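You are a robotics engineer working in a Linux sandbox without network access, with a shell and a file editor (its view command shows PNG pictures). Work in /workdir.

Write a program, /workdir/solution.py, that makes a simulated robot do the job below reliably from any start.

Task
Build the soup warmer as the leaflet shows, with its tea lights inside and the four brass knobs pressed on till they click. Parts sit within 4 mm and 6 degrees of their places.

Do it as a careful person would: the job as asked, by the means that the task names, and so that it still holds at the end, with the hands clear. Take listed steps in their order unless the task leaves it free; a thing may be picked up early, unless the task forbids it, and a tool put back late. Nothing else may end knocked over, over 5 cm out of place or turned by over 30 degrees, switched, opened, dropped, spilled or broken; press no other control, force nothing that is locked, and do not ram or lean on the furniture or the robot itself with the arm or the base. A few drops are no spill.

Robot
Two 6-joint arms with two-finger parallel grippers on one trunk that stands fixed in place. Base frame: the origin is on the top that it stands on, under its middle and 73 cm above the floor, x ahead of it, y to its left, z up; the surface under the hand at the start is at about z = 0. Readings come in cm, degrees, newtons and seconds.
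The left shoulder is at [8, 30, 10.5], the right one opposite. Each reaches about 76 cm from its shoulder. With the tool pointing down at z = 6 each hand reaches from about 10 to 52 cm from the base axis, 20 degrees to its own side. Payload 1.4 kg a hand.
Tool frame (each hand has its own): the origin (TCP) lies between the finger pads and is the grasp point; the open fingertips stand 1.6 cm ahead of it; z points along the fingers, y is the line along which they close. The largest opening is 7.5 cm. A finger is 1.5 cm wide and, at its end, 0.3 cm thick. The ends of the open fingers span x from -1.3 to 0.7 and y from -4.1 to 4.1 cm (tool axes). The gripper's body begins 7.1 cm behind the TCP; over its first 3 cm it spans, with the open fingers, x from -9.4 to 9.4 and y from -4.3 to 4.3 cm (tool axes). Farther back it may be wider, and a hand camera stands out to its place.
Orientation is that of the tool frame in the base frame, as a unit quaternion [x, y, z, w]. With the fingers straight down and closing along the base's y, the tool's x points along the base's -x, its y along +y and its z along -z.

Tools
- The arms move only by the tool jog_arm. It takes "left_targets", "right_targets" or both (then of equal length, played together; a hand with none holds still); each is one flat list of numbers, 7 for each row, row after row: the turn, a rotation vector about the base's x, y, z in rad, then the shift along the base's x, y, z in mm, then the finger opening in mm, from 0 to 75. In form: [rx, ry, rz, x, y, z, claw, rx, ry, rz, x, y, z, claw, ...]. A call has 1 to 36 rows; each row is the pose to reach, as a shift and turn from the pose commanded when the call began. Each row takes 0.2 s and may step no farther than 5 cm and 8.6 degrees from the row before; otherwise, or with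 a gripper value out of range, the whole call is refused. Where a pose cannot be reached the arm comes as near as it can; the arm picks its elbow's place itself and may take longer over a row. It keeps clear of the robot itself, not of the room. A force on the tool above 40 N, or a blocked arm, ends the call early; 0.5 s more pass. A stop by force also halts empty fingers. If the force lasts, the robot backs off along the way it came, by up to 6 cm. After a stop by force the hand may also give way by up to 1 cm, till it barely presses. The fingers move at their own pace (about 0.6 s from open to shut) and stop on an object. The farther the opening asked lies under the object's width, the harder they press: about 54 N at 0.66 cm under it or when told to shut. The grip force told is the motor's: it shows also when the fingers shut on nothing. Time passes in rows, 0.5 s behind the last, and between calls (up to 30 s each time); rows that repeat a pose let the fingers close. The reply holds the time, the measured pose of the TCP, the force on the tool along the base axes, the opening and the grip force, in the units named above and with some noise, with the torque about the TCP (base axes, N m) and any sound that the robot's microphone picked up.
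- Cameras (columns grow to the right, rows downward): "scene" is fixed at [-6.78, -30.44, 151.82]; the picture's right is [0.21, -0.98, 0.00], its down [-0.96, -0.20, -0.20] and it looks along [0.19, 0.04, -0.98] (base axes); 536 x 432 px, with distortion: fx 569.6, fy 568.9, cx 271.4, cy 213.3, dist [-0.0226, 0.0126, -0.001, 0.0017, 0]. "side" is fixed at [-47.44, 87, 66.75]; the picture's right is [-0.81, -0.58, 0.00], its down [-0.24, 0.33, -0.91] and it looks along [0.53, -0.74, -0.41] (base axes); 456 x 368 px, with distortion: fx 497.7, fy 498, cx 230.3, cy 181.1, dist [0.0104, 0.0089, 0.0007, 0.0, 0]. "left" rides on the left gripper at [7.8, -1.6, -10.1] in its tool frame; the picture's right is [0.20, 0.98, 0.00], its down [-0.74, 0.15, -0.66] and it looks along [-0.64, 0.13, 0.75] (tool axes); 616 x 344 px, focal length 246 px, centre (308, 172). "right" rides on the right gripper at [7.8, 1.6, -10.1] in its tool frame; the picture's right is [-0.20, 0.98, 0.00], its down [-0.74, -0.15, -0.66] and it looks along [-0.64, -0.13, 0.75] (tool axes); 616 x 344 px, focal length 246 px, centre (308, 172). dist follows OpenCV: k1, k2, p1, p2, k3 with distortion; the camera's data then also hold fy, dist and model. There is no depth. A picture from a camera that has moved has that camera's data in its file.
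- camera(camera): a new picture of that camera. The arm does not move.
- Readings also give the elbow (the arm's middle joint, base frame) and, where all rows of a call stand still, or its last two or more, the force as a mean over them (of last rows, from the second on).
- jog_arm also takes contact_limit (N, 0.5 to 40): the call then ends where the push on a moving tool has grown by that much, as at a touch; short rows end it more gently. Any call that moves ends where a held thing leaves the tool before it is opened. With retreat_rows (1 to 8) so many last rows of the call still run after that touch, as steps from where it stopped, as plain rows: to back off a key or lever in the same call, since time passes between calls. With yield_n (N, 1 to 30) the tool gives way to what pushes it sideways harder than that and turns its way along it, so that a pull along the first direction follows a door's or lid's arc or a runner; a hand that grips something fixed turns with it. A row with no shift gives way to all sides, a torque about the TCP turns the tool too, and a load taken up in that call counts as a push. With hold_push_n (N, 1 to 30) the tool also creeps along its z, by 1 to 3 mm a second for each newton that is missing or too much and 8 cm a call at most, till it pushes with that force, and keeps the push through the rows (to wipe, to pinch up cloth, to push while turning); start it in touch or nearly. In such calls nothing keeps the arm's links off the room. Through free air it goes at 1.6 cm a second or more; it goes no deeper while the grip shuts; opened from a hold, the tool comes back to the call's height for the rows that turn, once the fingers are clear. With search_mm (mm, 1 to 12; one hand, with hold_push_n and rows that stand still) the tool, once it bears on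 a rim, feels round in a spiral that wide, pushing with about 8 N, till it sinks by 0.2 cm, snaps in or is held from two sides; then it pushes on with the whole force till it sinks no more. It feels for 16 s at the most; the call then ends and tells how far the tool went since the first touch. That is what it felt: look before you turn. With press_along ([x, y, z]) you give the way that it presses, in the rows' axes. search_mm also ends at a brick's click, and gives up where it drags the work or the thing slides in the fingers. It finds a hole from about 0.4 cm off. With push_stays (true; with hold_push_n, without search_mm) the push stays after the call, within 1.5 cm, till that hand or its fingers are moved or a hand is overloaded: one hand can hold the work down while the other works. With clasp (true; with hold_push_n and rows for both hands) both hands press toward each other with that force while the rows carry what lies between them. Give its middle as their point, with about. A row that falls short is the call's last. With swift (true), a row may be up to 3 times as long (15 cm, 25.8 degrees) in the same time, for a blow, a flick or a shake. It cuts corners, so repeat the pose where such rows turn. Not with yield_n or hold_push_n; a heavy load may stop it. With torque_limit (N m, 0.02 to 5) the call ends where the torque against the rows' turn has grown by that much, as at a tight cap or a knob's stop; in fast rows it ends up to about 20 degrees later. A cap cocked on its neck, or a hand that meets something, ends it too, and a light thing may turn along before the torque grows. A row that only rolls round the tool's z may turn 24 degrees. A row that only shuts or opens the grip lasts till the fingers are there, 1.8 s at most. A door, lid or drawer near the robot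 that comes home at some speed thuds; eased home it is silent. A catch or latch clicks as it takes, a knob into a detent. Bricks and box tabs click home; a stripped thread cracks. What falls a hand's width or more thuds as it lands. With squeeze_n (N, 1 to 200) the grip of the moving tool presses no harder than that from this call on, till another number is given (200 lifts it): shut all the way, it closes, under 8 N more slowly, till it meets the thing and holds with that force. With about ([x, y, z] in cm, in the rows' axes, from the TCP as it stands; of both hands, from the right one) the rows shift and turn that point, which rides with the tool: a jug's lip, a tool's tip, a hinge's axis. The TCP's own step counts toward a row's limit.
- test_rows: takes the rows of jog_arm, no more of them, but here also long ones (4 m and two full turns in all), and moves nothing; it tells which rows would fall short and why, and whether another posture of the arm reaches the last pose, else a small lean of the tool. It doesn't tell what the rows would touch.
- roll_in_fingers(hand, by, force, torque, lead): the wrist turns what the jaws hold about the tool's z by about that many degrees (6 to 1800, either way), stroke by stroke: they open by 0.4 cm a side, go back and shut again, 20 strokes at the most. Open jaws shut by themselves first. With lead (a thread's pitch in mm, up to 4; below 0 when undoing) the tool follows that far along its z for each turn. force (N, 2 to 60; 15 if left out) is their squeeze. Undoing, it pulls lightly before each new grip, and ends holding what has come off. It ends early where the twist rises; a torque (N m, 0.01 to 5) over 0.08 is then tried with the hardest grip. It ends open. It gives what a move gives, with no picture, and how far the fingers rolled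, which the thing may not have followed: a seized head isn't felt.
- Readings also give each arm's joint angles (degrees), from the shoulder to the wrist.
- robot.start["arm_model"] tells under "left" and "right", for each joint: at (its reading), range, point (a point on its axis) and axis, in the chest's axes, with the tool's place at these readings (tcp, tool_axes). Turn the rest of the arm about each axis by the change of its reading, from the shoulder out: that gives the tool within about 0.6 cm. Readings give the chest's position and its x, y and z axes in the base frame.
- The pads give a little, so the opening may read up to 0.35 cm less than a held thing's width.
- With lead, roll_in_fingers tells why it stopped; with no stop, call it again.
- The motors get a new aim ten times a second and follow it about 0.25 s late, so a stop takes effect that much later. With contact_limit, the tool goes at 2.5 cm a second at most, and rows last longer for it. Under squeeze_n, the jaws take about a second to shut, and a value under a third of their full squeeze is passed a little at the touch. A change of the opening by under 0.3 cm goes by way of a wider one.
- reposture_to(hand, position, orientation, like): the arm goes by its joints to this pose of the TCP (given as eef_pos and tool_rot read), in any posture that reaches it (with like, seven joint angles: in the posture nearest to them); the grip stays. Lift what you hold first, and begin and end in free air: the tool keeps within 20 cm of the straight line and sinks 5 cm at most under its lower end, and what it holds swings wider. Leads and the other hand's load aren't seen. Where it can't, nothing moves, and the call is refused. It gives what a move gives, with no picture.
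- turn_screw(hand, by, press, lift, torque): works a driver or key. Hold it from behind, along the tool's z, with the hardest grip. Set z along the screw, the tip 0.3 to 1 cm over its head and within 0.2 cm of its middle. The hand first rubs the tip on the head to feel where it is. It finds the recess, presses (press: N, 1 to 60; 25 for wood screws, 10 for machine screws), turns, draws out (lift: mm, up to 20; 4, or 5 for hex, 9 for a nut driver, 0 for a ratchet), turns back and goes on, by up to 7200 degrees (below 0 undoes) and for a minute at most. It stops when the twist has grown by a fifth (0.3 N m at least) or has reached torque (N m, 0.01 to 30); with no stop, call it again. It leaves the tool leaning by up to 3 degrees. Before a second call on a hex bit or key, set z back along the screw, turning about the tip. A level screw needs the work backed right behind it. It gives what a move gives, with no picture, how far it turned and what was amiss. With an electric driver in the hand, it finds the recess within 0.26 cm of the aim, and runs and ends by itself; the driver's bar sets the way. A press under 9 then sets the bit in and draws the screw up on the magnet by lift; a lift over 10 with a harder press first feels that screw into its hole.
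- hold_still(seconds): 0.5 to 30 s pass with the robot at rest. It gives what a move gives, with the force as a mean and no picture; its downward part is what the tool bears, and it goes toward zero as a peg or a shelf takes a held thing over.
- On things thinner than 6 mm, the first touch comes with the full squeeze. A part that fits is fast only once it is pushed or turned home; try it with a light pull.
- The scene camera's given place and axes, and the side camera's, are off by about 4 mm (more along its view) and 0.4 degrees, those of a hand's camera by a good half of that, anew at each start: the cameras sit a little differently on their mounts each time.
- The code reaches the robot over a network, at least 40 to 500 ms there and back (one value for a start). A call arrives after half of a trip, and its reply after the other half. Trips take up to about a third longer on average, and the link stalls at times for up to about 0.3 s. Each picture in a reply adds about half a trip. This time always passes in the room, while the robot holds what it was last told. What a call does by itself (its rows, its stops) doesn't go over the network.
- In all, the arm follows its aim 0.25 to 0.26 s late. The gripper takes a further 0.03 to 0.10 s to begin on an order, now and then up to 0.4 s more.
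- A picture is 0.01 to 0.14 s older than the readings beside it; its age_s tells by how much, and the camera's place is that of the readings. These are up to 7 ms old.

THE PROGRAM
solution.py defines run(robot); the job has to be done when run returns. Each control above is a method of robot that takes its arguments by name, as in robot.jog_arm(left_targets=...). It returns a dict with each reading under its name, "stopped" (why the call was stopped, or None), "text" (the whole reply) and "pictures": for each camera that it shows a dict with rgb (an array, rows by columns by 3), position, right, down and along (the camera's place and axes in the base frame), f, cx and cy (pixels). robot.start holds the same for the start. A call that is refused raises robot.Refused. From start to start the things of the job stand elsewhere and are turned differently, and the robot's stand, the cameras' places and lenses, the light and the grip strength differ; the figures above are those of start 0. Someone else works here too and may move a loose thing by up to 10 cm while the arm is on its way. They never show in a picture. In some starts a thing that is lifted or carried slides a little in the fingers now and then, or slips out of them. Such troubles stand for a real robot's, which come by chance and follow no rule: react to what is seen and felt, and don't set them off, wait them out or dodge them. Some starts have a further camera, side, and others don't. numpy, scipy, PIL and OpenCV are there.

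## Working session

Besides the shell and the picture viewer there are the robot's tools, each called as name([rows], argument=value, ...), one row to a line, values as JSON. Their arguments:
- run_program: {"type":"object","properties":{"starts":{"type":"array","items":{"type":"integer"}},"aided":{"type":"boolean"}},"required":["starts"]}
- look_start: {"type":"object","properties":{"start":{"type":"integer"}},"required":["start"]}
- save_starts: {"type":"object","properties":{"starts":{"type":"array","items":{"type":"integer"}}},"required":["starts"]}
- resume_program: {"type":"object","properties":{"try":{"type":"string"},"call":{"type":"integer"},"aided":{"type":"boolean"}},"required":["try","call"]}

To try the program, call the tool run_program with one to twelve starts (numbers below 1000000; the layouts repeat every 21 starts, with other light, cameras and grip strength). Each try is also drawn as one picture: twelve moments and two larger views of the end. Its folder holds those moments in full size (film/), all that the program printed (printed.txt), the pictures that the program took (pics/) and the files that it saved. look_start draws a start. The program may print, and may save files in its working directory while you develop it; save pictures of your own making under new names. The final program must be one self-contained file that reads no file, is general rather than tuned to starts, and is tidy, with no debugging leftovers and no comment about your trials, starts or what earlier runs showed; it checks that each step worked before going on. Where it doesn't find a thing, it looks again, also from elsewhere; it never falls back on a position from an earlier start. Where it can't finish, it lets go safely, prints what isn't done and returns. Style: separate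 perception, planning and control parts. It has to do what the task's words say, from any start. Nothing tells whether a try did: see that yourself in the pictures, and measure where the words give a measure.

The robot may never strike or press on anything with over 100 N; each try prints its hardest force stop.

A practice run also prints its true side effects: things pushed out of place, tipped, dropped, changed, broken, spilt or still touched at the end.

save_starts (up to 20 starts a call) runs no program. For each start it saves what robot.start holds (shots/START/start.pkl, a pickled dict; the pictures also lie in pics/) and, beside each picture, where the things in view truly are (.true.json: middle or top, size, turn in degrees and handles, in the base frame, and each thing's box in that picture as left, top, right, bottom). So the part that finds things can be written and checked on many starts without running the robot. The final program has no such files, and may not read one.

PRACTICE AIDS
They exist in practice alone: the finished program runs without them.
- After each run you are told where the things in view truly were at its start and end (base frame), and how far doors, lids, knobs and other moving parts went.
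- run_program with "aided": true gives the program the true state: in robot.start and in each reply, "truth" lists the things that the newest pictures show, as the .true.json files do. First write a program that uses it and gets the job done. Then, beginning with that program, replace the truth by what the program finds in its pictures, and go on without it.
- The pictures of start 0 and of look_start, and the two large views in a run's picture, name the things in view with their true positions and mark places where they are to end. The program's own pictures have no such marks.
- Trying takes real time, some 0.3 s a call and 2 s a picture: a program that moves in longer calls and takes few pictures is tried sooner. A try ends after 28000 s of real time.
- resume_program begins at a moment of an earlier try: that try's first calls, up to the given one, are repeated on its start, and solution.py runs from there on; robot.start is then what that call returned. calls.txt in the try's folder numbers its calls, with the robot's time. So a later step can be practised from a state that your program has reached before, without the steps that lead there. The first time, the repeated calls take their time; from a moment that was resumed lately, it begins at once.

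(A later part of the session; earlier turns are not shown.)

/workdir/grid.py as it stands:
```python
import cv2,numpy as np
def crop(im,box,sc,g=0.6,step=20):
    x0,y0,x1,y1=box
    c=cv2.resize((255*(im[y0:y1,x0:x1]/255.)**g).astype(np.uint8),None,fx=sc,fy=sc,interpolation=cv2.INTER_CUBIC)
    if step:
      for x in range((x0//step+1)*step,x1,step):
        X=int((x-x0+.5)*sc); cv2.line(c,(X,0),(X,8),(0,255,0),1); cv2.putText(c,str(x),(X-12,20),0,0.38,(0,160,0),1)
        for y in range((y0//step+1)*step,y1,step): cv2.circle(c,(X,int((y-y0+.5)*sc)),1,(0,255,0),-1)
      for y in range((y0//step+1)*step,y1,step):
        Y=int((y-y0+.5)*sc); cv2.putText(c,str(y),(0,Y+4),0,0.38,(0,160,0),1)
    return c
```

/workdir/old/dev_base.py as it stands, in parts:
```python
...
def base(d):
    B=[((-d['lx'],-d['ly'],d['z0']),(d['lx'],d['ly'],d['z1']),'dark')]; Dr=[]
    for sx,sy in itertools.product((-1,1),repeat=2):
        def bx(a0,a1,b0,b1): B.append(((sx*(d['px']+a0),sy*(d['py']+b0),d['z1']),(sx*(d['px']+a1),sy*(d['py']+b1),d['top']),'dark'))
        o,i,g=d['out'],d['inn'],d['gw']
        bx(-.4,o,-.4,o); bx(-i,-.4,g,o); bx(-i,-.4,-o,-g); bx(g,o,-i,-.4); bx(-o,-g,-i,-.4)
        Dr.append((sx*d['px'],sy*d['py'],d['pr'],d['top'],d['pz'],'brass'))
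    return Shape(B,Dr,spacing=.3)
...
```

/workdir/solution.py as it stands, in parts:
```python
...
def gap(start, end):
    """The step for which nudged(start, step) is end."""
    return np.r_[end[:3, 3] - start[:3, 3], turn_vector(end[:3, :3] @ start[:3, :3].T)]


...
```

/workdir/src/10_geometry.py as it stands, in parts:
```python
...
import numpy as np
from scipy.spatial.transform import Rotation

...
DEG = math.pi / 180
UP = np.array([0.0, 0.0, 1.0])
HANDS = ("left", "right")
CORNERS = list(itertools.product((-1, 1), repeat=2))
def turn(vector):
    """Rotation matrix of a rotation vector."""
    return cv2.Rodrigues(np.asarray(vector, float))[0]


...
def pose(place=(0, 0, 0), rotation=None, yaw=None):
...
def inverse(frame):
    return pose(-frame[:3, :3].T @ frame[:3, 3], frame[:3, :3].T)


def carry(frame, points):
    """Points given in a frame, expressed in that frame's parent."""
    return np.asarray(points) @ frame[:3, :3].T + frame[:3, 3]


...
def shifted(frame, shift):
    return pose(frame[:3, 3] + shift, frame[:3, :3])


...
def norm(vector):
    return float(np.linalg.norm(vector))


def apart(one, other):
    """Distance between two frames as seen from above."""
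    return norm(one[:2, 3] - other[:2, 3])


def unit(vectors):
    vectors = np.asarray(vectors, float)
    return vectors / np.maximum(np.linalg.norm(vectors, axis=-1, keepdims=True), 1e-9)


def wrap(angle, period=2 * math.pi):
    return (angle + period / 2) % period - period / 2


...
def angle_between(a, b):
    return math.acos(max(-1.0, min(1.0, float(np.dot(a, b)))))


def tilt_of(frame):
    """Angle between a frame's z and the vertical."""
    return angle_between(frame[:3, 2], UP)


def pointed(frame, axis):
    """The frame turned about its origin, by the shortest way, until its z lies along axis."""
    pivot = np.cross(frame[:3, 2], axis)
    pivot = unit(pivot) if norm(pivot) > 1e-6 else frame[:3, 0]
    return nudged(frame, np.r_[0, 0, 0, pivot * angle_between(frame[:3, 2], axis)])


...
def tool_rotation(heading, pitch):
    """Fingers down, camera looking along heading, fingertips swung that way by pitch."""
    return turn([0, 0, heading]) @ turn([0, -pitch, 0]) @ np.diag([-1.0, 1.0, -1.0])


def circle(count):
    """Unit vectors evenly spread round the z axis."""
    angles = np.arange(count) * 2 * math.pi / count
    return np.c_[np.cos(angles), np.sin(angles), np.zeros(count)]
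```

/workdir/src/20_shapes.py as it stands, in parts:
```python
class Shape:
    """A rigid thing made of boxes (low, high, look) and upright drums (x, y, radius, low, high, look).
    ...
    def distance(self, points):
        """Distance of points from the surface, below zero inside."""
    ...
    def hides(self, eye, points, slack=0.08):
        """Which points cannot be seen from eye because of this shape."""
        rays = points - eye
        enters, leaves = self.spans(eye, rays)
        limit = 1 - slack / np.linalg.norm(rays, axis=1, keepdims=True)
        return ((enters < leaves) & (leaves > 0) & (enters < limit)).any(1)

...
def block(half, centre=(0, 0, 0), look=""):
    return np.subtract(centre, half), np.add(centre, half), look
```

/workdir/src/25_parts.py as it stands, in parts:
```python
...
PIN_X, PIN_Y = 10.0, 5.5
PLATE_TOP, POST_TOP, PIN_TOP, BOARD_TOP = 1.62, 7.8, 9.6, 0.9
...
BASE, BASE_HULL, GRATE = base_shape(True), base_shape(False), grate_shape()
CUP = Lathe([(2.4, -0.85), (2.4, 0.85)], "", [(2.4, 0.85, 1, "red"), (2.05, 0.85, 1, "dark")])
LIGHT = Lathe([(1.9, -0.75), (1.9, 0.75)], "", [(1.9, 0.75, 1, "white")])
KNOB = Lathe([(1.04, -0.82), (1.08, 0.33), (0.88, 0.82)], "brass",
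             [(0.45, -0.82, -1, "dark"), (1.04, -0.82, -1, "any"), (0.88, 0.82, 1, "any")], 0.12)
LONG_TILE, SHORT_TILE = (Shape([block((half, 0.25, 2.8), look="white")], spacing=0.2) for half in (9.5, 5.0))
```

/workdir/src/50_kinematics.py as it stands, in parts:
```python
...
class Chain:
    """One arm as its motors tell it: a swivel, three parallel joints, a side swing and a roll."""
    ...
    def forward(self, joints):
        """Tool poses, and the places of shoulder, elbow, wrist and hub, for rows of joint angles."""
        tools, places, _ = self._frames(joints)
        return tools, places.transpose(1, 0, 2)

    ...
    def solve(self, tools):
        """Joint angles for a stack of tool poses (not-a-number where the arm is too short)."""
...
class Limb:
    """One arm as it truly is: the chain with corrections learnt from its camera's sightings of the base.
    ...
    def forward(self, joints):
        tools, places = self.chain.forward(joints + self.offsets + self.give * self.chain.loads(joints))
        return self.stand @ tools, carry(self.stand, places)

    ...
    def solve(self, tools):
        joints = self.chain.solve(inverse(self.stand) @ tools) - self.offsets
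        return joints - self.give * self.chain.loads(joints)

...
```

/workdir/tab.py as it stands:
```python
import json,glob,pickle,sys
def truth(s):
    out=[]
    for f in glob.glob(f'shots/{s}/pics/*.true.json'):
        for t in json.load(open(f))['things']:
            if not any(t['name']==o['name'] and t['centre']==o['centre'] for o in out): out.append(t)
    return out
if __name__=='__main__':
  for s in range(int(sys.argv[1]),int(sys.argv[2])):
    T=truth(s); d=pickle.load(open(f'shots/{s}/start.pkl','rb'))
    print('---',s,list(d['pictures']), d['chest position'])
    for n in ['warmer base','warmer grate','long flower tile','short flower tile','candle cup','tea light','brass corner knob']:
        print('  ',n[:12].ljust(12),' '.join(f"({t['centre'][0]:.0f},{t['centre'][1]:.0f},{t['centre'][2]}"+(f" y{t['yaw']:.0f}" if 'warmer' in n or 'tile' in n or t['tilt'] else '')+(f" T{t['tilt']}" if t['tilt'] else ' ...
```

View /workdir/v/a.png

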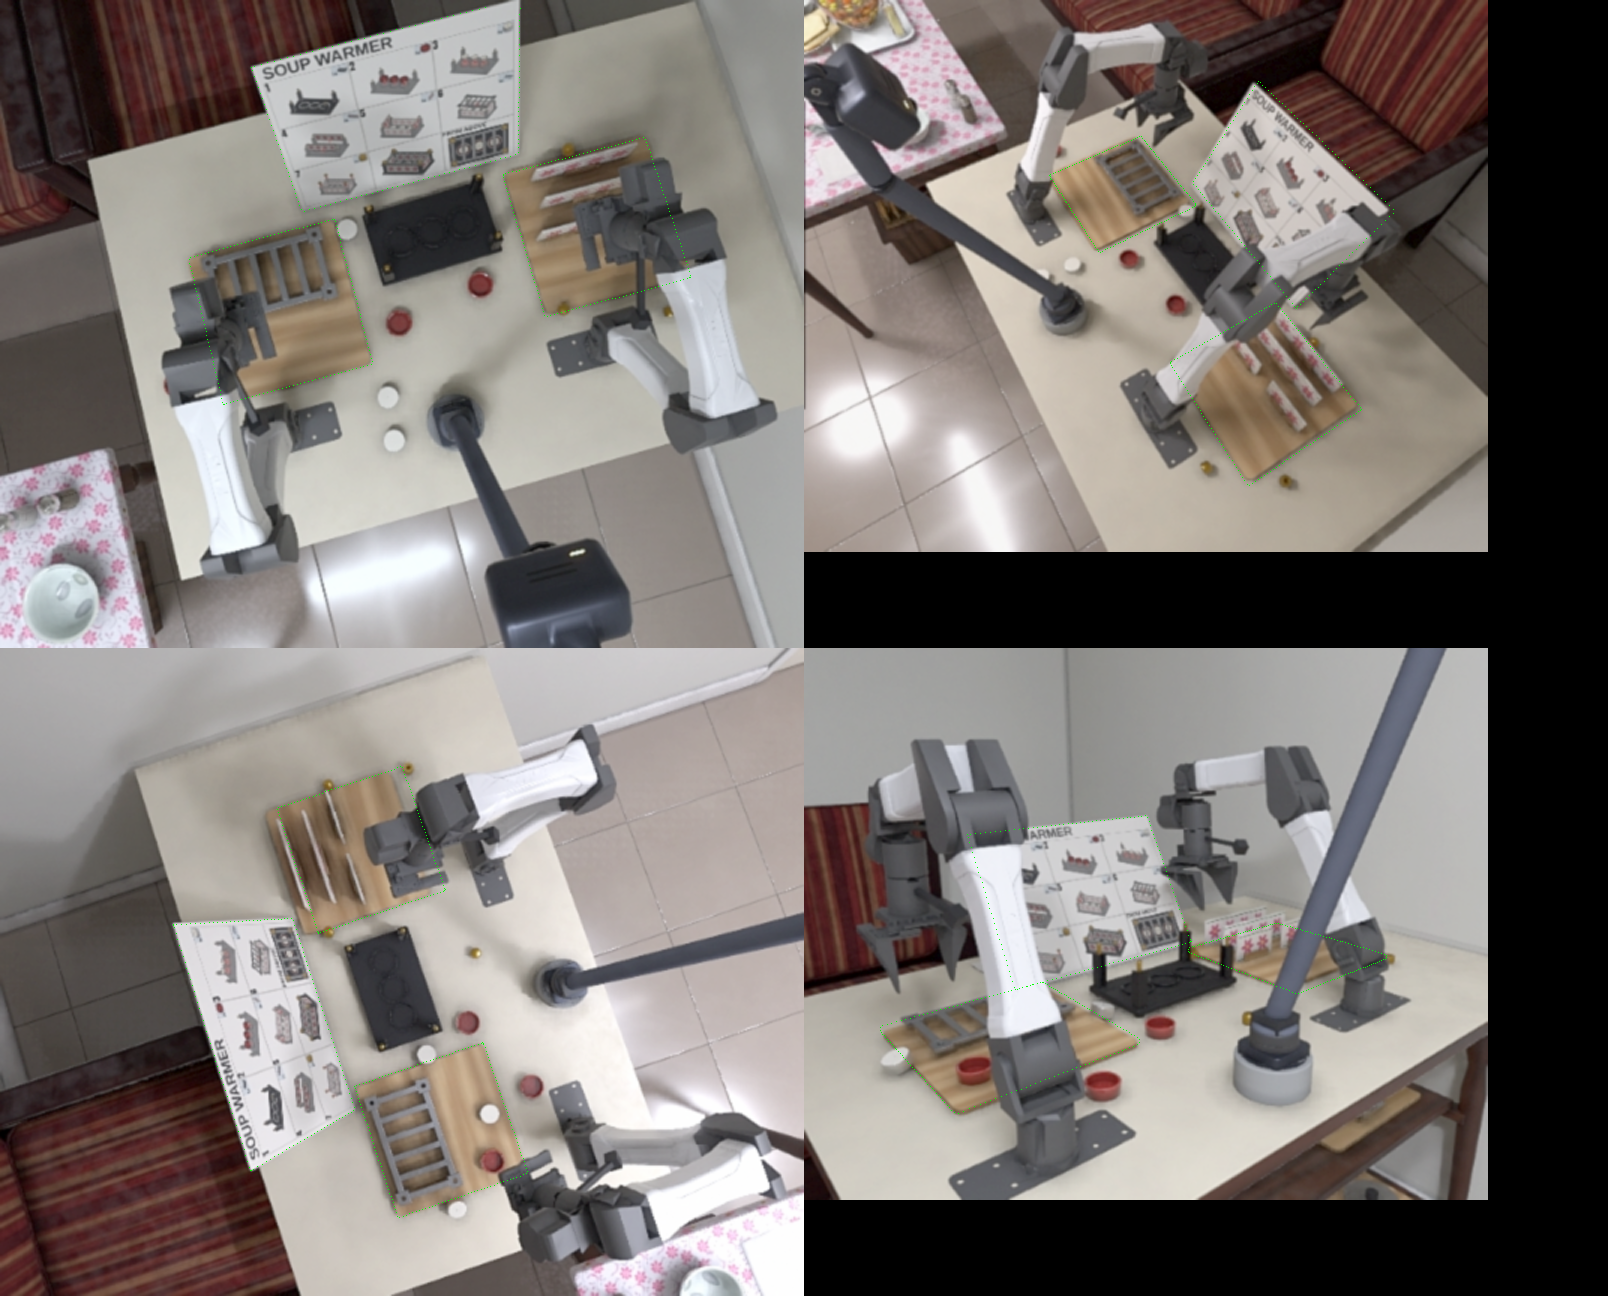

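```bash
cd /workdir && python3 - <<'E'
t=open('src/25_parts.py').read()
t=t.rstrip()+'''
RACK_PLACES = [(0, 5.4, 9.5), (0, 0, 9.5), (-6.8, -5.8, 5.0), (6.8, -5.8, 5.0)]
RACK = Shape([block((half, 0.25, 2.8), (x, y, 0), "white") for x, y, half in RACK_PLACES], spacing=0.6)
CLIPS = Shape([block((3.0, 0.9, 0.8), (x, y, -2.0)) for x, y, _ in RACK_PLACES], spacing=9)
BOARD = Shape([((-14, -14, 0), (14, 14, BOARD_TOP), "wood")], spacing=0.7)
LEAFLET = Shape([((0, -21, 0), (0.1, 21, 29.7), "white")], spacing=1.0)
LEAFLET_LEAN = turn([0, 30 * DEG, 0])
TRUNK = Shape(drums=[(0, 0, 5.0, 0, 4.5, ""), (0, 0, 4.2, 4.5, 10, ""), (0, 0, 2.3, 10, 90, "")], spacing=9)
ARM_FOOT = Shape([((-3.5, -10.2, 0), (3.7, 10.2, 0.5), "")], [(0, 0, 3.8, 0, 7, "")], spacing=9)


def grips(pinches, depth, pitches):
    """Tool poses in a part's frame that put a point of it between the pads, depth ahead of the TCP."""
    return np.array([pose(pinch, tool_rotation(0, pitch * DEG)) @ pose((-0.2, 0, -depth))
                     for pinch in pinches for pitch in pitches])


@dataclass(eq=False)
class Kind:
    """A sort of part: where it belongs on the base, and how it is held and put there."""

    name: str
    shape: Shape
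    seats: list
    grips: np.ndarray
    width: float      # between the pads
    opening: float    # of the fingers as they come down round it
    squeeze: float    # newtons
    entry: float      # height over its seat at which it first meets what receives it
    drop: float = 0   # height over its seat at which it is let go

    @property
    def round(self):
        return isinstance(self.shape, Lathe)

    @property
    def spins(self):
        """The turns about its upright axis that leave it looking the same."""
        count = 24 if self.round else 2
        return np.array([pose(yaw=2 * math.pi * i / count) for i in range(count)])


PITCHES = range(-25, 46, 5)
CUPS = Kind("cup", CUP, [pose((x, 0, PLATE_TOP + 0.85)) for x in (0, -6, 6)],
            grips([(0, 0, 0.45)], 1.0, PITCHES), 4.8, 6.8, 30, 0.45)
LIGHTS = Kind("tea light", LIGHT, [pose((x, 0, PLATE_TOP + 1.05)) for x in (0, -6, 6)],
              grips([(0, 0, 0.5)], 1.0, PITCHES), 3.8, 5.8, 25, 1.4, 0.5)
LONG_TILES = Kind("long tile", LONG_TILE, [pose((0, y, PLATE_TOP + 2.8)) for y in (-PIN_Y, PIN_Y)],
                  grips([(-3.8, 0, 1.5), (-5.2, 0, 1.5)], 0.5, PITCHES), 0.5, 2.2, 200, POST_TOP - PLATE_TOP)
SHORT_TILES = Kind("short tile", SHORT_TILE, [pose((x, 0, PLATE_TOP + 2.8), yaw=90 * DEG) for x in (-PIN_X, PIN_X)],
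                   grips([(0, 0, 1.5), (-1.5, 0, 1.5)], 0.5, PITCHES), 0.5, 2.2, 200, POST_TOP - PLATE_TOP)
GRATES = Kind("grate", GRATE, [pose((0, 0, POST_TOP + 0.3))],
              pose(yaw=90 * DEG) @ grips([(0, 0, 0)], 0.7, PITCHES), 5.1, 6.8, 200, PIN_TOP - POST_TOP)
KNOBS = Kind("knob", KNOB, [pose((sx * PIN_X, sy * PIN_Y, POST_TOP + 1.42)) for sx, sy in CORNERS],
             grips([(0, 0, 0.25)], 0.95, range(-35, 56, 5)), 2.16, 3.8, 200, 1.2)
BUILD_ORDER = [CUPS, LIGHTS, LONG_TILES, SHORT_TILES, GRATES, KNOBS]


@dataclass(eq=False)
class Thing:
    """A part as last seen; examined once its pose has been fitted from close by."""

    kind: Kind
    frame: np.ndarray
    examined: bool = False


class World:
    """What is known to be on the table. Solids are pairs (shape, frame)."""

    def __init__(self):
        self.base = None
        self.boards, self.fixtures, self.loose = [], [], []
        self.seated = {}

    def seat(self, kind, index):
        """Where a part belongs; a tea light follows its cup."""
        seat = kind.seats[index].copy()
        if kind is LIGHTS:
            seat[:2, 3] = self.seated[CUPS, index][:2, 3]
        return self.base @ seat

    def built(self):
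        return [(kind.shape, self.base @ frame) for (kind, _), frame in self.seated.items()]

    def parts(self, without=None):
        return self.built() + [(thing.kind.shape, thing.frame) for thing in self.loose if thing is not without]

    def hiders(self, without=None):
        return self.fixtures + self.parts(without) + ([] if self.base is None else [(BASE_HULL, self.base)])

    def solids(self, without=None):
        return self.hiders(without) + [(BOARD, frame) for frame in self.boards]

    def ground(self, points):
        """Height of the table or board under points."""
        heights = np.zeros(np.shape(points)[:-1])
        for frame in self.boards:
            heights[np.abs(carry(inverse(frame), points)[..., :2]).max(-1) < 14] = BOARD_TOP
        return heights


'''
open('src/25_parts.py','w').write(t)
E
cat > src/60_planning.py <<'E'
# =====================================================================================
# PLANNING: clearance, paths, viewpoints and grasps
# =====================================================================================

Move = namedtuple("Move", "cost hand grip pick place goal index")

HOVER = 3.5


def rest_posture(hand, swivel=70):
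    """Folded up and swung out of the other arm's way."""
    return np.radians([-swivel, -35, 115, 80, 90, 0])


def hand_balls(hand, opening):
    """Balls (x, y, z, radius) in the tool's frame that fill the fingers, the gripper and its camera."""
    balls = []
    for z, back, thickness in ((1.4, -0.5, 0.3), (0.8, -0.9, 0.35), (0.1, -1.4, 0.45), (-0.8, -2.0, 0.6),
                               (-1.8, -2.8, 0.8), (-3.0, -3.6, 1.4), (-4.3, -4.6, 2.1), (-5.8, -7.6, 2.6)):
        radius = thickness / 2
        for x in np.linspace(back + radius, 1.0 - radius, max(3, round((1.0 - back) / max(0.7, 1.5 * radius)))):
            balls += [(x, side * (opening / 2 + radius), z, radius) for side in (-1, 1)]
    balls += [(x, y, -8.0, 1.6) for x in (-7.8, -5.2, -2.6, 0) for y in (-3.2, -1.1, 1.1, 3.2)]
    balls += [(-4.4, 0, z, 3.6) for z in (-11.5, -14, -16.6)]
    side = np.sign(MOUNTS[hand][1, 3])
    return np.array(balls + [(x, side * x / 5, -11, 1.3) for x in (1.5, 3.5, 5.5)] + [(8.6, side * 1.7, -10.9, 2.1)])


def held_balls(shape, held):
    """Balls that fill a part held at that pose in the tool's frame."""
    radius = min(shape.high - shape.low) / 2
    spans = [np.linspace(low + radius, high - radius, 1 + math.ceil((high - low - 2 * radius - 0.01) / 1.5))
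             for low, high in zip(shape.low, shape.high)]
    points = np.array(list(itertools.product(*spans)))
    points = points[shape.distance(points) < 0]
    return np.c_[carry(held, points), np.full(len(points), radius)]


def link_balls(places):
    """Centres and radii of balls along the upper arm (the first six), the forearm and the wrist."""
    shoulder, elbow, wrist, hub = places.transpose(1, 0, 2)
    centres = [shoulder + (elbow - shoulder) * share for share in np.linspace(0, 1, 6)]
    centres += [elbow + (wrist - elbow) * share for share in np.linspace(0.2, 1, 5)] + [(wrist + hub) / 2]
    return np.stack(centres, 1), np.array([5.0] * 6 + [4.0] * 5 + [3.8])


def body_balls(limb, joints, balls):
    """Centres and radii of all the balls of an arm, the hand's first."""
    tools, places = limb.forward(joints)
    links, radii = link_balls(places)
    hand = balls[:, :3] @ tools[:, :3, :3].transpose(0, 2, 1) + tools[:, None, :3, 3]
    return np.concatenate([hand, links], 1), np.r_[balls[:, 3], radii]


def ball_gaps(centres, radii, others, other_radii):
    distances = np.linalg.norm(centres[:, :, None] - others[..., None, :, :], axis=-1)
    return (distances - radii[:, None] - other_radii).min((1, 2))


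def rise(tools):
    """The way up that lies in the plane of the fingers."""
    closing = tools[..., :3, 1]
    return unit(UP - closing * closing[..., 2:])


def raised(tools, height):
    tools = np.array(tools)
    tools[..., :3, 3] += rise(tools) * height
    return tools


class Planner:
    """Plans for one arm at a time, while the other one rests."""

    FAR = 3.0
    SELF_MARGIN = 1.0
    PACE = np.array([35, 35, 25, 20, 20, 12])

    def __init__(self, limbs, world):
        self.limbs, self.world = limbs, world
        self.random = np.random.default_rng(0)

    def clearance(self, hand, joints, balls, without=None):
        """The least distance of the arm from anything else, for each posture."""
        centres, radii = body_balls(self.limbs[hand], joints, balls)
        count = len(balls)
        own = ball_gaps(centres[:, :count], radii[:count], centres[:, count:count + 6], radii[count:count + 6])
        least = np.minimum(self.FAR, own - self.SELF_MARGIN)
        other = HANDS[hand == "left"]
        resting, sizes = body_balls(self.limbs[other], rest_posture(other)[None], hand_balls(other, 7.5)[-30::3])
        centres, radii = np.delete(centres, count, 1), np.delete(radii, count)
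        least = np.minimum(least, ball_gaps(centres[:, ::-3], radii[::-3], resting[0], sizes) - 3)
        gaps = centres[..., 2] - radii
        low, high = centres.min((0, 1)), centres.max((0, 1))
        for shape, frame in self.world.solids(without):
            middle = frame[:3, 3]
            if norm(np.clip(middle, low, high) - middle) > shape.radius + 2 * self.FAR:
                continue
            local = carry(inverse(frame), centres)
            near = np.maximum(shape.low - local, local - shape.high).max(2) - radii < self.FAR
            if shape is ARM_FOOT:
                near[:, count:] = False
            sizes = np.broadcast_to(radii, near.shape)[near]
            gaps[near] = np.minimum(gaps[near], shape.distance(local[near]) - sizes)
        return np.minimum(least, gaps.min(1))

    def rate(self, hand, tools, balls, heights=(0,), needed=0.1, without=None):
        """A cost for each tool pose, endless unless the hand can be there and at these heights over it."""
        limb, costs = self.limbs[hand], np.zeros(len(tools))
        for height in heights:
            joints = limb.solve(raised(tools, height))
            margin = limb.chain.margin(joints)
            costs[margin < 3 * DEG] = np.inf
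            able = np.isfinite(costs)
            if not able.any():
                break
            joints, margin = joints[able], margin[able]
            room = self.clearance(hand, joints, balls, without)
            strain = 0.5 * (joints[:, 4] - 90 * DEG) ** 2 + 0.1 * joints[:, 5] ** 2 + 2 * np.exp(-margin / (6 * DEG))
            strain += 2 * np.exp(-joints[:, 2] / (15 * DEG))
            costs[able] += np.where(room < needed, np.inf, strain + 2 * np.exp((needed - np.maximum(room, 0)) / 0.4)) / len(heights)
        return costs

    def path(self, hand, start, goal, balls, without=None):
        """Postures that lead from start to goal in straight runs of the joints, or None."""
        limb, nodes = self.limbs[hand], [start, goal]
        for end in (start, goal):
            tool = limb.tool(end)
            inward = unit((limb.chain.foot - tool[:3, 3]) * (1, 1, 0))
            for up, back in ((3, 0), (6, 0), (11, 0), (4, 4), (8, 5), (13, 10), (8, -5)):
                nodes.append(limb.solve(shifted(tool, UP * up + inward * back))[0])
            for bend in ((-35, 115, 80), (-10, 95, 65), (10, 80, 55), (0, 70, 50)):
                nodes += [np.r_[end[0], np.radians(bend), 90 * DEG, roll] for roll in (0, end[5])]
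        low, high = np.sort([start[0], goal[0]]) + (-0.3, 0.3)
        nodes += list(self.random.uniform(np.r_[low, np.radians([-35, 55, 30, 65, -90])],
                                          np.r_[high, np.radians([25, 120, 85, 115, 90])], (40, 6)))
        nodes = np.array(nodes)
        nodes = nodes[(limb.chain.margin(nodes) > 2 * DEG) | (np.arange(len(nodes)) < 2)]
        rooms = self.clearance(hand, nodes, balls, without)
        nodes = nodes[(rooms > min(1.5, *rooms[:2])) | (np.arange(len(nodes)) < 2)]
        lengths = np.linalg.norm((nodes[:, None] - nodes[None]) * self.PACE, axis=2)
        costs, checked = lengths + 4, set()

        def is_free(a, b):
            postures = np.linspace(nodes[a], nodes[b], 2 + int(lengths[a, b] / 1.2))
            runs = [np.linalg.norm((postures - nodes[end]) * self.PACE, axis=1) for end in (0, 1)]
            needed = np.minimum(1.8, np.minimum(rooms[0] + 0.12 * runs[0], rooms[1] + 0.12 * runs[1]) - 0.1)
            return (self.clearance(hand, postures, balls, without) >= needed).all()

        while len(checked) < 400:
            before = dijkstra(costs, indices=0, return_predecessors=True)[1]
            if before[1] < 0:
                break
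            route = [1]
            while route[0]:
                route.insert(0, before[route[0]])
            for a, b in zip(route, route[1:]):
                fresh = (a, b) not in checked
                checked.add((a, b))
                if fresh and not is_free(a, b):
                    costs[a, b] = costs[b, a] = np.inf
                    break
            else:
                return nodes[route[1:]]
        return None

    def viewpoints(self, hand, target, ranges, marks, without=None):
        """Postures whose camera looks at target past the open fingers: their costs, joints and camera places.

        The cost grows with the range and with the share of the marks (points) that are hidden.
        """
        limb = self.limbs[hand]
        choices = np.array(list(itertools.product(np.arange(0, 360, 20), (-15, 0, 15, 30, 45), ranges)))
        tools = np.array([pose(target, tool_rotation(heading * DEG, pitch * DEG)) @ pose((0.12 * (5 - way), 0, -way))
                          for heading, pitch, way in choices])
        costs = self.rate(hand, tools, hand_balls(hand, 7.5), needed=1.5)
        costs += choices[:, 2] / ranges[0] + (choices[:, 1] / 40) ** 2
        able = np.isfinite(costs)
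        costs, tools = costs[able], tools[able]
        eyes = (tools @ limb.mount)[:, :3, 3]
        hidden = np.zeros((len(eyes), len(marks)), bool)
        for shape, frame in self.world.hiders(without):
            if norm(frame[:3, 3] - target) < shape.radius + 15:
                for i, mark in enumerate(carry(inverse(frame), marks)):
                    hidden[:, i] |= shape.hides(mark, carry(inverse(frame), eyes))
        return costs + (8 * hidden.mean(1) if len(marks) else 0), limb.solve(tools), eyes

    def placings(self, hand, kind, goal, tool_grips, spins, heights, without=None):
        """For each grip the least cost of holding the part at goal, and the part's pose that gives it."""
        frames = goal @ spins
        tools = (frames[None] @ tool_grips[:, None]).reshape(-1, 4, 4)
        opening = kind.opening if without else kind.width + 0.8
        costs = self.rate(hand, tools, hand_balls(hand, opening), heights, without=without)
        costs += 2 * (1 + tools[:, 2, 2]) + np.where(abs(tools[:, 2, 1]) > 0.55, np.inf, 4 * tools[:, 2, 1] ** 2)
        costs = costs.reshape(len(tool_grips), -1)
        return costs.min(1), frames[costs.argmin(1)]

    def picks(self, hand, thing, tool_grips):
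        lift = (0, HOVER) if thing.kind.round else (0, 2, HOVER + 1)
        return self.placings(hand, thing.kind, thing.frame, tool_grips, thing.kind.spins, lift, thing)

    def seatings(self, hand, kind, index, tool_grips):
        heights = (kind.drop, (kind.drop + kind.entry) / 2, kind.entry + 1.5)
        return self.placings(hand, kind, self.world.seat(kind, index), tool_grips, kind.spins, heights)

    def direct_moves(self, things, indices):
        """The ways in which one hand can take one of the things straight to one of these seats, best first."""
        kind, moves = things[0].kind, []
        for hand in HANDS:
            seats = {index: self.seatings(hand, kind, index, kind.grips) for index in indices}
            if not any(np.isfinite(costs).any() for costs, _ in seats.values()):
                continue
            for thing in things:
                pick_costs, picks = self.picks(hand, thing, kind.grips)
                for index, (costs, places) in seats.items():
                    total = pick_costs + costs + 0.3 * (kind.grips[:, :2, 3] ** 2).sum(1) ** 0.5 * (not kind.round)
                    best = total.argmin()
                    if np.isfinite(total[best]):
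                        moves.append(Move(total[best], hand, kind.grips[best], picks[best], places[best], thing, index))
        return sorted(moves, key=lambda move: move.cost)


E
sed -i 's/^from scipy.spatial.transform import Rotation/from scipy.sparse.csgraph import dijkstra\nfrom scipy.spatial.transform import Rotation/' src/10_geometry.py
cat > devworld.py <<'E'
KIND_OF={'candle cup':CUPS,'tea light':LIGHTS,'long flower tile':LONG_TILES,'short flower tile':SHORT_TILES,'warmer grate':GRATES,'brass corner knob':KNOBS}
def true_world(T,limbs,w=None):
    w=w or World(); get=lambda n:[t for t in T if t['name']==n]
    b=get('warmer base')[0]; w.base=pose(b['centre'][:2]+[0],yaw=b['yaw']*DEG)
    g=get('warmer grate')[0]; tl=sorted(get('long flower tile'),key=lambda t:t['centre'][0])[0]
    rack=pose(tl['centre'],yaw=tl['yaw']*DEG)
    w.boards=[pose([t['centre'][0]-6,t['centre'][1],0],yaw=t['yaw']*DEG) for t in (g,tl)]
    w.fixtures=[(LEAFLET,pose([g['centre'][0]+9.5,(g['centre'][1]+tl['centre'][1])/2,0],LEAFLET_LEAN)),(CLIPS,rack),(TRUNK,pose())]+[(ARM_FOOT,pose(l.chain.foot)) for l in limbs.values()]
    for t in T:
        if t['name'] not in KIND_OF: continue
        k=KIND_OF[t['name']]; c=np.array(t['centre'],float); F=pose(c,yaw=t['yaw']*DEG)
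        if k.round:
            c[2]-=.05+.1*(k is LIGHTS); d=t['yaw']*DEG
            if 0<t['tilt']<60:
                B=min(w.boards,key=lambda B:apart(B,F)); l=carry(inverse(B),c); i=abs(l[:2]).argmax(); v=B[:3,i]*np.sign(l[i]); d=math.atan2(v[1],v[0])
            F=pose(c,turn([0,t['tilt']*DEG,0]),yaw=d)
        w.loose.append(Thing(k,F))
    return w
E
cat > t_plan.py <<'E'
exec(open('dev.py').read()); exec(open('devworld.py').read())
from tab import truth
for s in range(int(sys.argv[1]),int(sys.argv[2])):
    st=pickle.load(open(f'shots/{s}/start.pkl','rb')); limbs={h:Limb(h,Chain(st['arm_model'][h],np.array([0,0,10.5]))) for h in HANDS}
    w=true_world(truth(s),limbs); P=Planner(limbs,w); t0=time.time(); out=[]
    for k in BUILD_ORDER:
        out.append('|')
        for n in range(len(k.seats)):
            idx=[i for i in range(len(k.seats)) if (k,i) not in w.seated]; th=[t for t in w.loose if t.kind is k]
            M=P.direct_moves(th,idx)
            if M:
                m=M[0]; p=math.atan2(m.grip[0,2]+m.grip[1,2],-m.grip[2,2])/DEG; out.append(f"{m.hand[0]}{p:.0f}/{m.cost:.1f}"); t,i=m.goal,m.index
            else: t,i=th[0],idx[0]; out.append(f"X({t.frame[0,3]:.0f},{t.frame[1,3]:.0f},T{tilt_of(t.frame)/DEG:.0f})")
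            w.loose.remove(t); w.seated[k,i]=k.seats[i]
    print(s,' '.join(out),f'{time.time()-t0:.0f}s')
E
python3 t_plan.py 0 11 > v/p1.txt & python3 t_plan.py 11 21 > v/p2.txt; wait; cat v/p1.txt v/p2.txt
```

```text
0 | r0/0.5 r0/0.5 r-10/1.1 | X(28,6,T0) X(18,-27,T0) X(26,24,T0) | r5/1.7 r10/2.1 | r10/0.3 r10/0.4 | r25/1.1 | r5/1.0 r10/1.1 r-15/1.9 X(21,-69,T90) 9s
1 | l0/0.5 l0/0.5 r45/3.8 | X(12,46,T0) X(17,68,T0) X(19,17,T0) | l20/2.1 l30/2.8 | l15/0.3 l30/0.9 | l10/0.4 | l-5/1.5 r20/1.6 r30/2.2 X(44,6,T180) 7s
2 | l0/0.5 l5/0.6 l5/0.7 | X(25,33,T0) X(9,13,T0) X(16,-9,T0) | r10/1.7 r15/2.2 | r10/0.5 r30/1.6 | l10/0.5 | l5/0.9 r5/0.9 l10/1.0 r15/1.1 11s
3 | l0/0.5 l5/0.6 l0/0.6 | X(27,50,T0) X(6,48,T0) X(30,70,T0) | l20/1.8 l25/2.2 | l15/0.3 l25/0.8 | l10/0.4 | l5/1.0 r20/1.6 l40/2.5 r45/3.2 8s
4 | r0/0.5 l5/0.7 r-20/1.7 | X(23,20,T0) X(35,36,T17) X(31,5,T17) | r5/1.6 r10/1.8 | r10/0.3 r15/0.7 | l25/1.2 | r5/0.9 r25/1.5 r-20/1.9 X(15,-53,T180) 10s
5 | r0/0.5 r0/0.5 r20/1.1 | X(16,-7,T0) X(16,-16,T0) X(15,16,T0) | r5/1.4 r10/1.5 | r5/0.6 r5/0.9 | r25/1.5 | r0/0.9 r5/1.0 r10/1.2 r-30/2.8 11s
6 | l10/0.7 l10/0.8 l10/0.8 | X(25,5,T24) X(19,17,T0) X(21,23,T0) | r5/1.5 r5/1.6 | r10/0.4 r10/0.7 | l15/0.5 | r0/0.9 r5/1.0 r0/1.0 r-15/1.7 11s
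7 | r0/0.5 r0/0.6 l25/1.3 | X(15,-11,T0) X(23,30,T21) X(4,14,T0) | r5/1.6 r5/1.7 | r10/0.3 r10/0.4 | r35/1.6 | r0/0.9 r5/1.0 X(13,-22,T0) X(34,-26,T90) 9s
8 | r0/0.5 r5/0.6 l5/0.6 | X(-0,11,T0) X(7,10,T0) X(39,10,T0) | r5/1.6 r15/1.9 | r10/0.3 r20/1.0 | l20/0.8 | r30/1.3 r-25/2.3 r55/2.9 X(20,-53,T180) 9s
9 | l0/0.5 r0/0.5 l5/0.6 | X(22,5,T0) X(18,34,T18) X(17,17,T15) | r5/1.7 r15/2.2 | r10/0.5 r30/1.3 | l15/0.6 | l5/0.9 r5/1.5 r-30/2.6 X(24,-13,T180) 11s
10 | l0/0.5 l0/0.5 l0/0.6 | X(36,72,T0) X(22,30,T0) X(7,65,T0) | l20/2.0 l30/2.5 | l15/0.3 l30/0.9 | l10/0.4 | l0/0.9 l5/0.9 l5/1.0 l10/1.1 11s
11 | l10/0.5 r0/0.6 l5/0.7 | X(42,7,T0) X(20,35,T0) X(18,20,T30) | r5/1.5 r10/1.8 | r10/0.4 r20/1.0 | l15/0.7 | r5/0.9 r5/1.0 r10/1.2 X(14,-31,T0) 12s
12 | l0/0.5 l15/0.9 l-15/1.3 | X(25,40,T0) X(12,44,T0) X(12,14,T0) | r25/2.0 r40/2.8 | l15/0.3 l30/0.9 | l10/0.4 | l0/0.9 l5/1.0 l10/1.1 l15/1.4 10s
13 | r0/0.5 r0/0.5 r10/0.8 | X(22,25,T28) X(9,1,T0) X(10,11,T0) | r5/1.6 r10/1.9 | r10/0.3 r10/0.5 | r25/1.1 | r5/0.9 r5/1.0 r35/1.6 r25/1.8 8s
14 | l0/0.5 l0/0.5 l25/1.1 | X(22,63,T0) X(7,49,T0) X(17,24,T0) | l20/2.1 l25/2.8 | l15/0.3 l25/0.7 | l10/0.4 | l0/0.9 l5/1.0 r30/2.5 X(30,-25,T88) 9s
15 | l0/0.5 l0/0.5 l10/0.7 | X(24,56,T0) X(19,16,T0) X(19,1,T0) | r15/1.7 r25/2.2 | r15/0.5 l45/2.7 | l10/0.4 | l5/1.0 r10/1.2 r-20/1.8 l5/2.0 12s
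16 | l0/0.5 l0/0.5 l0/0.5 | X(28,42,T0) X(32,66,T17) X(21,37,T0) | l20/1.8 r25/2.0 | l10/0.4 r25/0.9 | l5/0.5 | l0/0.9 l5/1.0 l10/1.0 l10/1.3 12s
17 | r0/0.5 r10/0.7 l10/0.7 | X(14,22,T0) X(38,41,T0) X(13,7,T0) | r5/1.5 r15/1.9 | r10/0.4 r20/1.1 | l25/0.9 | r5/0.9 r5/1.1 r25/1.7 X(38,-23,T180) 9s
18 | l0/0.5 l0/0.5 l-25/3.1 | X(23,55,T0) X(21,44,T0) X(14,45,T0) | l20/1.7 l30/2.3 | l15/0.5 l30/1.2 | l5/0.5 | l0/0.9 l0/1.0 l10/1.1 l25/1.7 12s
19 | r0/0.6 l0/0.6 l5/0.6 | X(13,46,T0) X(12,14,T0) X(22,18,T0) | r10/1.7 r15/2.0 | r10/0.5 X(32,-36,T0) | l15/0.5 | r5/0.9 r10/1.1 r25/1.8 r30/2.4 11s
20 | r0/0.5 r0/0.5 l20/1.2 | X(6,14,T0) X(44,-6,T0) X(23,11,T0) | r10/1.5 r10/1.7 | r5/0.4 r10/0.5 | r25/1.2 | r0/0.9 r5/1.0 r10/1.0 X(16,-33,T90) 10s
```

```bash
cd /workdir && python3 - <<'E'
t=open('src/25_parts.py').read()
t=t.replace("grips([(0, 0, 0.5)], 1.0, PITCHES), 3.8, 5.8, 25, 1.4, 0.5)","grips([(0, 0, 0.5)], 1.1, PITCHES), 3.8, 5.8, 25, 1.4, 0.9)")
t=t.replace("BUILD_ORDER =","TURNING_GRIPS = grips([(0, 0, 0.2), (0, 0, -0.2)], 1.1, range(-180, 180, 5))\nBUILD_ORDER =")
open('src/25_parts.py','w').write(t)
t=open('src/60_planning.py').read()
t=t.replace('"cost hand grip pick place goal index"','"cost hand thing grip pick place index"')
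t=t[:t.index('    def placings')]+'''    def placings(self, hand, frames, tool_grips, opening, heights, without=None):
        """For each grip the least cost of holding a part at one of the frames, and the frame that gives it."""
        tools = (frames[None] @ tool_grips[:, None]).reshape(-1, 4, 4)
        costs = 2 * (1 + tools[:, 2, 2]) + 4 * tools[:, 2, 1] ** 2
        costs[(abs(tools[:, 2, 1]) > 0.55) | (tools[:, 2, 2] > -0.4)] = np.inf
        able = np.isfinite(costs)
        if able.any():
            costs[able] += self.rate(hand, tools[able], hand_balls(hand, opening), heights, without=without)
        costs = costs.reshape(len(tool_grips), -1)
        return costs.min(1), frames[costs.argmin(1)]

    def picks(self, hand, thing, tool_grips):
        kind = thing.kind
        return self.placings(hand, thing.frame @ kind.spins, tool_grips, kind.opening, (0, HOVER / 2, HOVER + 0.5), thing)

    def seatings(self, hand, kind, index, tool_grips):
        heights = (kind.drop, (kind.drop + kind.entry) / 2, kind.entry + 2)
        return self.placings(hand, self.world.seat(kind, index) @ kind.spins, tool_grips, kind.width + 0.8, heights)

    def direct_moves(self, things, indices):
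        """The ways in which one hand can take one of the things straight to one of these seats, best first."""
        kind, moves = things[0].kind, []
        leverage = 0.3 * np.linalg.norm(kind.grips[:, :2, 3], axis=1)
        for hand in HANDS:
            picks = {thing: self.picks(hand, thing, kind.grips) for thing in things}
            if not any(np.isfinite(costs).any() for costs, _ in picks.values()):
                continue
            for index in indices:
                costs, places = self.seatings(hand, kind, index, kind.grips)
                for thing, (pick_costs, frames) in picks.items():
                    total = pick_costs + costs + leverage
                    best = total.argmin()
                    if np.isfinite(total[best]):
                        moves.append(Move(total[best], hand, thing, kind.grips[best], frames[best], places[best], index))
        return sorted(moves, key=lambda move: move.cost)

    def free_spots(self, thing):
        """Level places with room all round to set the thing down, the handiest first."""
        spots = np.array([(x, y, 0) for x in range(12, 42, 3) for y in range(-57, 58, 3)], float)
        spots[:, 2] = self.world.ground(spots)
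        radius = norm(thing.kind.shape.high[:2])
        level = (self.world.ground(spots[:, None] + circle(8) * (radius + 1)) == spots[:, 2:]).all(1)
        room = np.min([shape.distance(carry(inverse(frame), spots + UP * 1.5))
                       for shape, frame in self.world.hiders(thing)], axis=0) - radius
        reach = np.array([np.linalg.norm(spots - limb.chain.foot, axis=1) for limb in self.limbs.values()])
        costs = abs(reach - 27).min(0) / 8 + abs(spots[:, 1] - self.world.base[1, 3] / 2) / 12 - np.minimum(room, 8)
        chosen = []
        for i in np.argsort(costs):
            if level[i] and room[i] > 1.5 and all(norm(spots[i] - other) > 5 for other in chosen):
                chosen.append(spots[i])
        return chosen

    def settings(self, hand, thing, spot, lean, tool_grips):
        """The costs and poses for letting go of a round thing just over a spot, its axis leaning that much."""
        attitude = turn([0, lean, 0])
        attitude = pose(UP * (0.15 - (thing.kind.shape.skin @ attitude[2]).min()), attitude)
        return self.placings(hand, pose(spot) @ thing.kind.spins @ attitude, tool_grips, thing.kind.opening, (0, HOVER), thing)

    def set_downs(self, thing, leans):
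        """Moves that put a round thing on a free spot, one spot after another."""
        tool_grips = TURNING_GRIPS if tilt_of(thing.frame) > 50 * DEG else thing.kind.grips
        picks = {hand: self.picks(hand, thing, tool_grips) for hand in HANDS}
        for spot in self.free_spots(thing)[:30]:
            moves = []
            for (hand, (pick_costs, frames)), lean in itertools.product(picks.items(), leans):
                usable = np.flatnonzero(np.isfinite(pick_costs))
                if len(usable):
                    costs, places = self.settings(hand, thing, spot, lean * DEG, tool_grips[usable])
                    total = costs + pick_costs[usable] + abs(wrap(lean, 90)) / 10
                    best = total.argmin()
                    moves.append(Move(total[best], hand, thing, tool_grips[usable[best]], frames[usable[best]], places[best], None))
            yield from sorted((move for move in moves if np.isfinite(move.cost)), key=lambda move: move.cost)[:1]

    def detour(self, thing, indices, may_lay=True):
        """A move that stands the thing where it can go on to a seat, or else lays it on its side on the way there."""
        turning = tilt_of(thing.frame) > 50 * DEG
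        for move in self.set_downs(thing, (0, -10, 10) if turning else (0,)):
            onward = self.direct_moves([Thing(thing.kind, pointed(move.place, UP))], indices)
            if onward and onward[0].cost < 3:
                return move._replace(cost=move.cost + onward[0].cost)
        for move in self.set_downs(thing, (90, -90, 100, -100)) if turning and may_lay else ():
            onward = self.detour(Thing(thing.kind, pointed(move.place, unit(move.place[:3, 2] * (1, 1, 0)))), indices, False)
            if onward:
                return move._replace(cost=move.cost + onward.cost)
        return None

    def next_move(self, things, indices):
        """The best move toward filling one of these seats, or None."""
        moves = self.direct_moves(things, indices)
        if not things[0].kind.round:
            pairs = [(a.cost + b.cost, a) for a, b in itertools.combinations(moves, 2)
                     if a.thing is not b.thing and a.index != b.index]
            return min(pairs, key=lambda pair: pair[0])[1] if pairs else next(iter(moves), None)
        for thing in things if not moves or moves[0].cost > 3 else ():
            detour = self.detour(thing, indices)
            if detour:
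                return detour if not moves or detour.cost < moves[0].cost - 0.3 else moves[0]
        return next(iter(moves), None)


'''
open('src/60_planning.py','w').write(t)
E
cat > t_plan.py <<'E'
exec(open('dev.py').read()); exec(open('devworld.py').read())
from tab import truth
for s in range(int(sys.argv[1]),int(sys.argv[2])):
    st=pickle.load(open(f'shots/{s}/start.pkl','rb')); limbs={h:Limb(h,Chain(st['arm_model'][h],np.array([0,0,10.5]))) for h in HANDS}
    w=true_world(truth(s),limbs); P=Planner(limbs,w); t0=time.time(); out=[]; Q={h:rest_posture(h) for h in HANDS}
    def go(h,T,balls,wo=None):
        q=limbs[h].solve(T)[0]; p=P.path(h,Q[h],q,balls,wo); Q[h]=q
        if p is None: out.append('NOPATH')
    for k in BUILD_ORDER:
        out.append('|')
        for n in range(12):
            idx=[i for i in range(len(k.seats)) if (k,i) not in w.seated]; th=[t for t in w.loose if t.kind is k]
            if not idx: break
            m=P.next_move(th,idx)
            if m:
                pt=lambda T:math.copysign(angle_between(T[:3,2],-UP),-T[2,0])/DEG; t,i=m.thing,m.index
                out.append(f"{m.hand[0]}{pt(m.pick@m.grip):.0f}"+(f">{pt(m.place@m.grip):.0f}({m.place[0,3]:.0f},{m.place[1,3]:.0f},T{tilt_of(m.place)/DEG:.0f})" if i is None else '')+(f"/{m.cost:.1f}" if m.cost>2.3 else ''))
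                go(m.hand,raised(m.pick@m.grip,HOVER),hand_balls(m.hand,k.opening))
                go(m.hand,raised(m.place@m.grip,k.entry+2),np.vstack([hand_balls(m.hand,k.width),held_balls(k.shape,inverse(m.grip))]),t)
                if i is None:
                    t.frame=pointed(m.place,UP if tilt_of(m.place)<.5 else unit(m.place[:3,2]*(1,1,0))); continue
            else: t,i=th[0],idx[0]; out.append(f"X({t.frame[0,3]:.0f},{t.frame[1,3]:.0f},T{tilt_of(t.frame)/DEG:.0f})")
            w.loose.remove(t); w.seated[k,i]=k.seats[i]
    print(s,' '.join(out),f'{time.time()-t0:.0f}s')
E
export OMP_NUM_THREADS=1; python3 t_plan.py 0 11 > v/p1.txt & python3 t_plan.py 11 21 > v/p2.txt; wait; cat v/p1.txt v/p2.txt
```

```text
0 | r-0 r5 r-10 | r5 r-5 l5>5(15,-6,T0) r-0 | r5 r5 | r10 r10 | r25 | r10 r10 r-10 r-0>-0(18,-6,T90)/4.7 l45>-35(18,-6,T10)/4.1 r10 21s
1 | l-0 l5 X(14,25,T0) | l-0 l-0 l5 | l20/2.4 r35/2.4 | l15 l30 | l10 | r-15 l-5 r35 r40>-40(21,9,T100)/7.2 l50>-40(21,9,T0)/3.4 l10 17s
2 | l-0 l5 l5 | l-0 r5 l5 | r10 r20 | r10 r35 | l10 | l5 r10 l10 r-16 17s
3 | l-0 l5 l-0 | l-0 l-0 l10 | l20 l25 | l15 l25 | l10 | l5 r20 l40/2.4 r45/3.2 13s
4 | r-0 l10 r-20 | r17 l10 l-2 | r5 r10 | r10 r15 | l25 | r5 r-11 r12 r-40>50(15,-6,T90)/6.7 l45>-35(15,3,T10)/4.1 l15 22s
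5 | r5 r-0 r20 | r-0 r-0 r10 | r10 r10 | r5 r10 | r25 | r5 r5 r10 r-30/2.9 NOPATH NOPATH 22s
6 | l10 l10 l10 | r24 l10 l10 | r5 r5 | r5 r10 | l15 | r5 r10 r5 r-15 22s
7 | r5 l10 r-0 | r-0 l10 l-4/2.7 | r5 r5 | r10 r10 | r35 | r5 r10 X(13,-22,T0) X(34,-26,T90) 15s
8 | r5 r-0 l5 | l5 l10 l15 | r5 r15 | r10 r20 | l20 | r-2 r-25/2.4 r-32/2.9 r-40>50(15,-3,T90)/7.5 l45>-35(15,-3,T10)/5.1 l15 29s
9 | l5 r5 l5 | l5 l20 X(18,34,T18) | r10 r15 | r10 r30 | l15 | l5 r5 r-30/2.6 r-40>50(15,-3,T90)/7.1 l50>-30(15,-3,T10)/4.6 l10 30s
10 | l-0 l-0 l-0 | l-0 l20 l-5 NOPATH | l20 r30 | l15 l30 | l10 | l5 l5 l10 l10 24s
11 | l-4 r-0 l10 | l5 l10 l20 | r5 r10 | r5 r20 | l15 | r5 l10 r10 X(14,-31,T0) 19s
12 | l-0 l15 l-15 | l-0 l-0 l-0 | r25 l20 | l15 l30 | l10 | l5 l10 l10 l15 16s
13 | r-0 r5 r10 | r-0 r-0 l-19>10(18,-9,T0) r-0 | r5 r10 | r10 r15 | r25 | r5 r10 r25 r6 15s
14 | l-0 l-0 l6 | l-0 l5 l-0 | l20/2.3 r35/2.4 | l15 l25 | l10 | l5 l10 r35/2.5 X(30,-25,T88) 13s
15 | l-0 l-0 l10 | l-0 l-0 l5 | r15 r25 | l25 r15 | l10 | r10 r15 l34 l9/2.4 17s
16 | l-0 l-0 l-0 | l-0 l-0 l10 | l20 r25 | l10 r25 | l5 | l5 l5 l10 l10 18s
17 | r-0 r10 l10 | r5 l10 l-10 | r5 r15 | r10 r25 | l25 | r5 r10 r25 r-30>50(18,-6,T100)/7.8 l-40/4.2 21s
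18 | l-0 l-0 l-25>-25(12,-9,T0)/2.6 l5 | l-0 l-0 l-0 | l20 l30 | r20 l15 | l5 | l10 l5 l10 l25 19s
19 | r5 l5 l5 | l5 l5 l10 | r10 r15 | r10 l35 | l15 | r5 r10 r25 r30/2.3 19s
20 | r-0 r5 l20 | r10 r10 r-5 | r5 r10 | r5 r10 | r25 | r5 r5 r10 X(16,-33,T90) 17s
```

```bash
cd /workdir && cat > exp/e3.py <<'E'
import pickle
def run(robot):
    st=robot.start; out=[]; rng=np.random.default_rng(int(st['left_eef_pos'][0]*100))
    for n in range(260):
        h=HANDS[n%2]; ch=Chain(st['arm_model'][h],np.array([0,0,10.5])); T0=pose(st[h+'_eef_pos'],Rotation.from_quat(st[h+'_tool_rot']).as_matrix()); q0=ch.solve(T0)[0]
        while True:
            if n%5==4: a=rng.uniform(-1.6,1.6); p=rng.uniform(5,12)*np.array([math.cos(a),math.sin(a),0])+UP*rng.uniform(1.5,8)
            else: a=rng.uniform(-1.9,1.9); p=ch.foot+rng.uniform(6,14)*np.array([math.cos(a),math.sin(a),0])+UP*rng.uniform(1.5,10)
            T=pose(p,tool_rotation(rng.uniform(-3.14,3.14),rng.uniform(-35,30)*DEG)); q=ch.solve(T)[0]
            if ch.margin(q)[0]<.03: continue
            qm=ch.solve(shifted(T,unit((p-(ch.foot if n%5<4 else [-5,-ch.foot[1]/5,0]))*(1,1,0))*12+UP*2))[0]
            if ch.margin(qm)[0]>.03: break
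        Q=np.vstack([np.linspace(q0,qm,13)[1:],np.linspace(qm,q,25)[1:]])
        rows=[float(x) for T in ch.forward(Q)[0] for x in np.r_[gap(T0,T)[3:],10*gap(T0,T)[:3],75]]
        try: r=robot.test_rows(**{h+'_targets':rows})
        except robot.Refused as e: print('refused',e); continue
        out.append((h,Q,r['text']))
        if n<5: print(r['text'][:500],list(r))
    pickle.dump((st['arm_model'],out),open('probe.pkl','wb'))
E
cat src/10* src/20* src/25* src/30* src/50* exp/e3.py > solution.py
```

```text
(no output)
```

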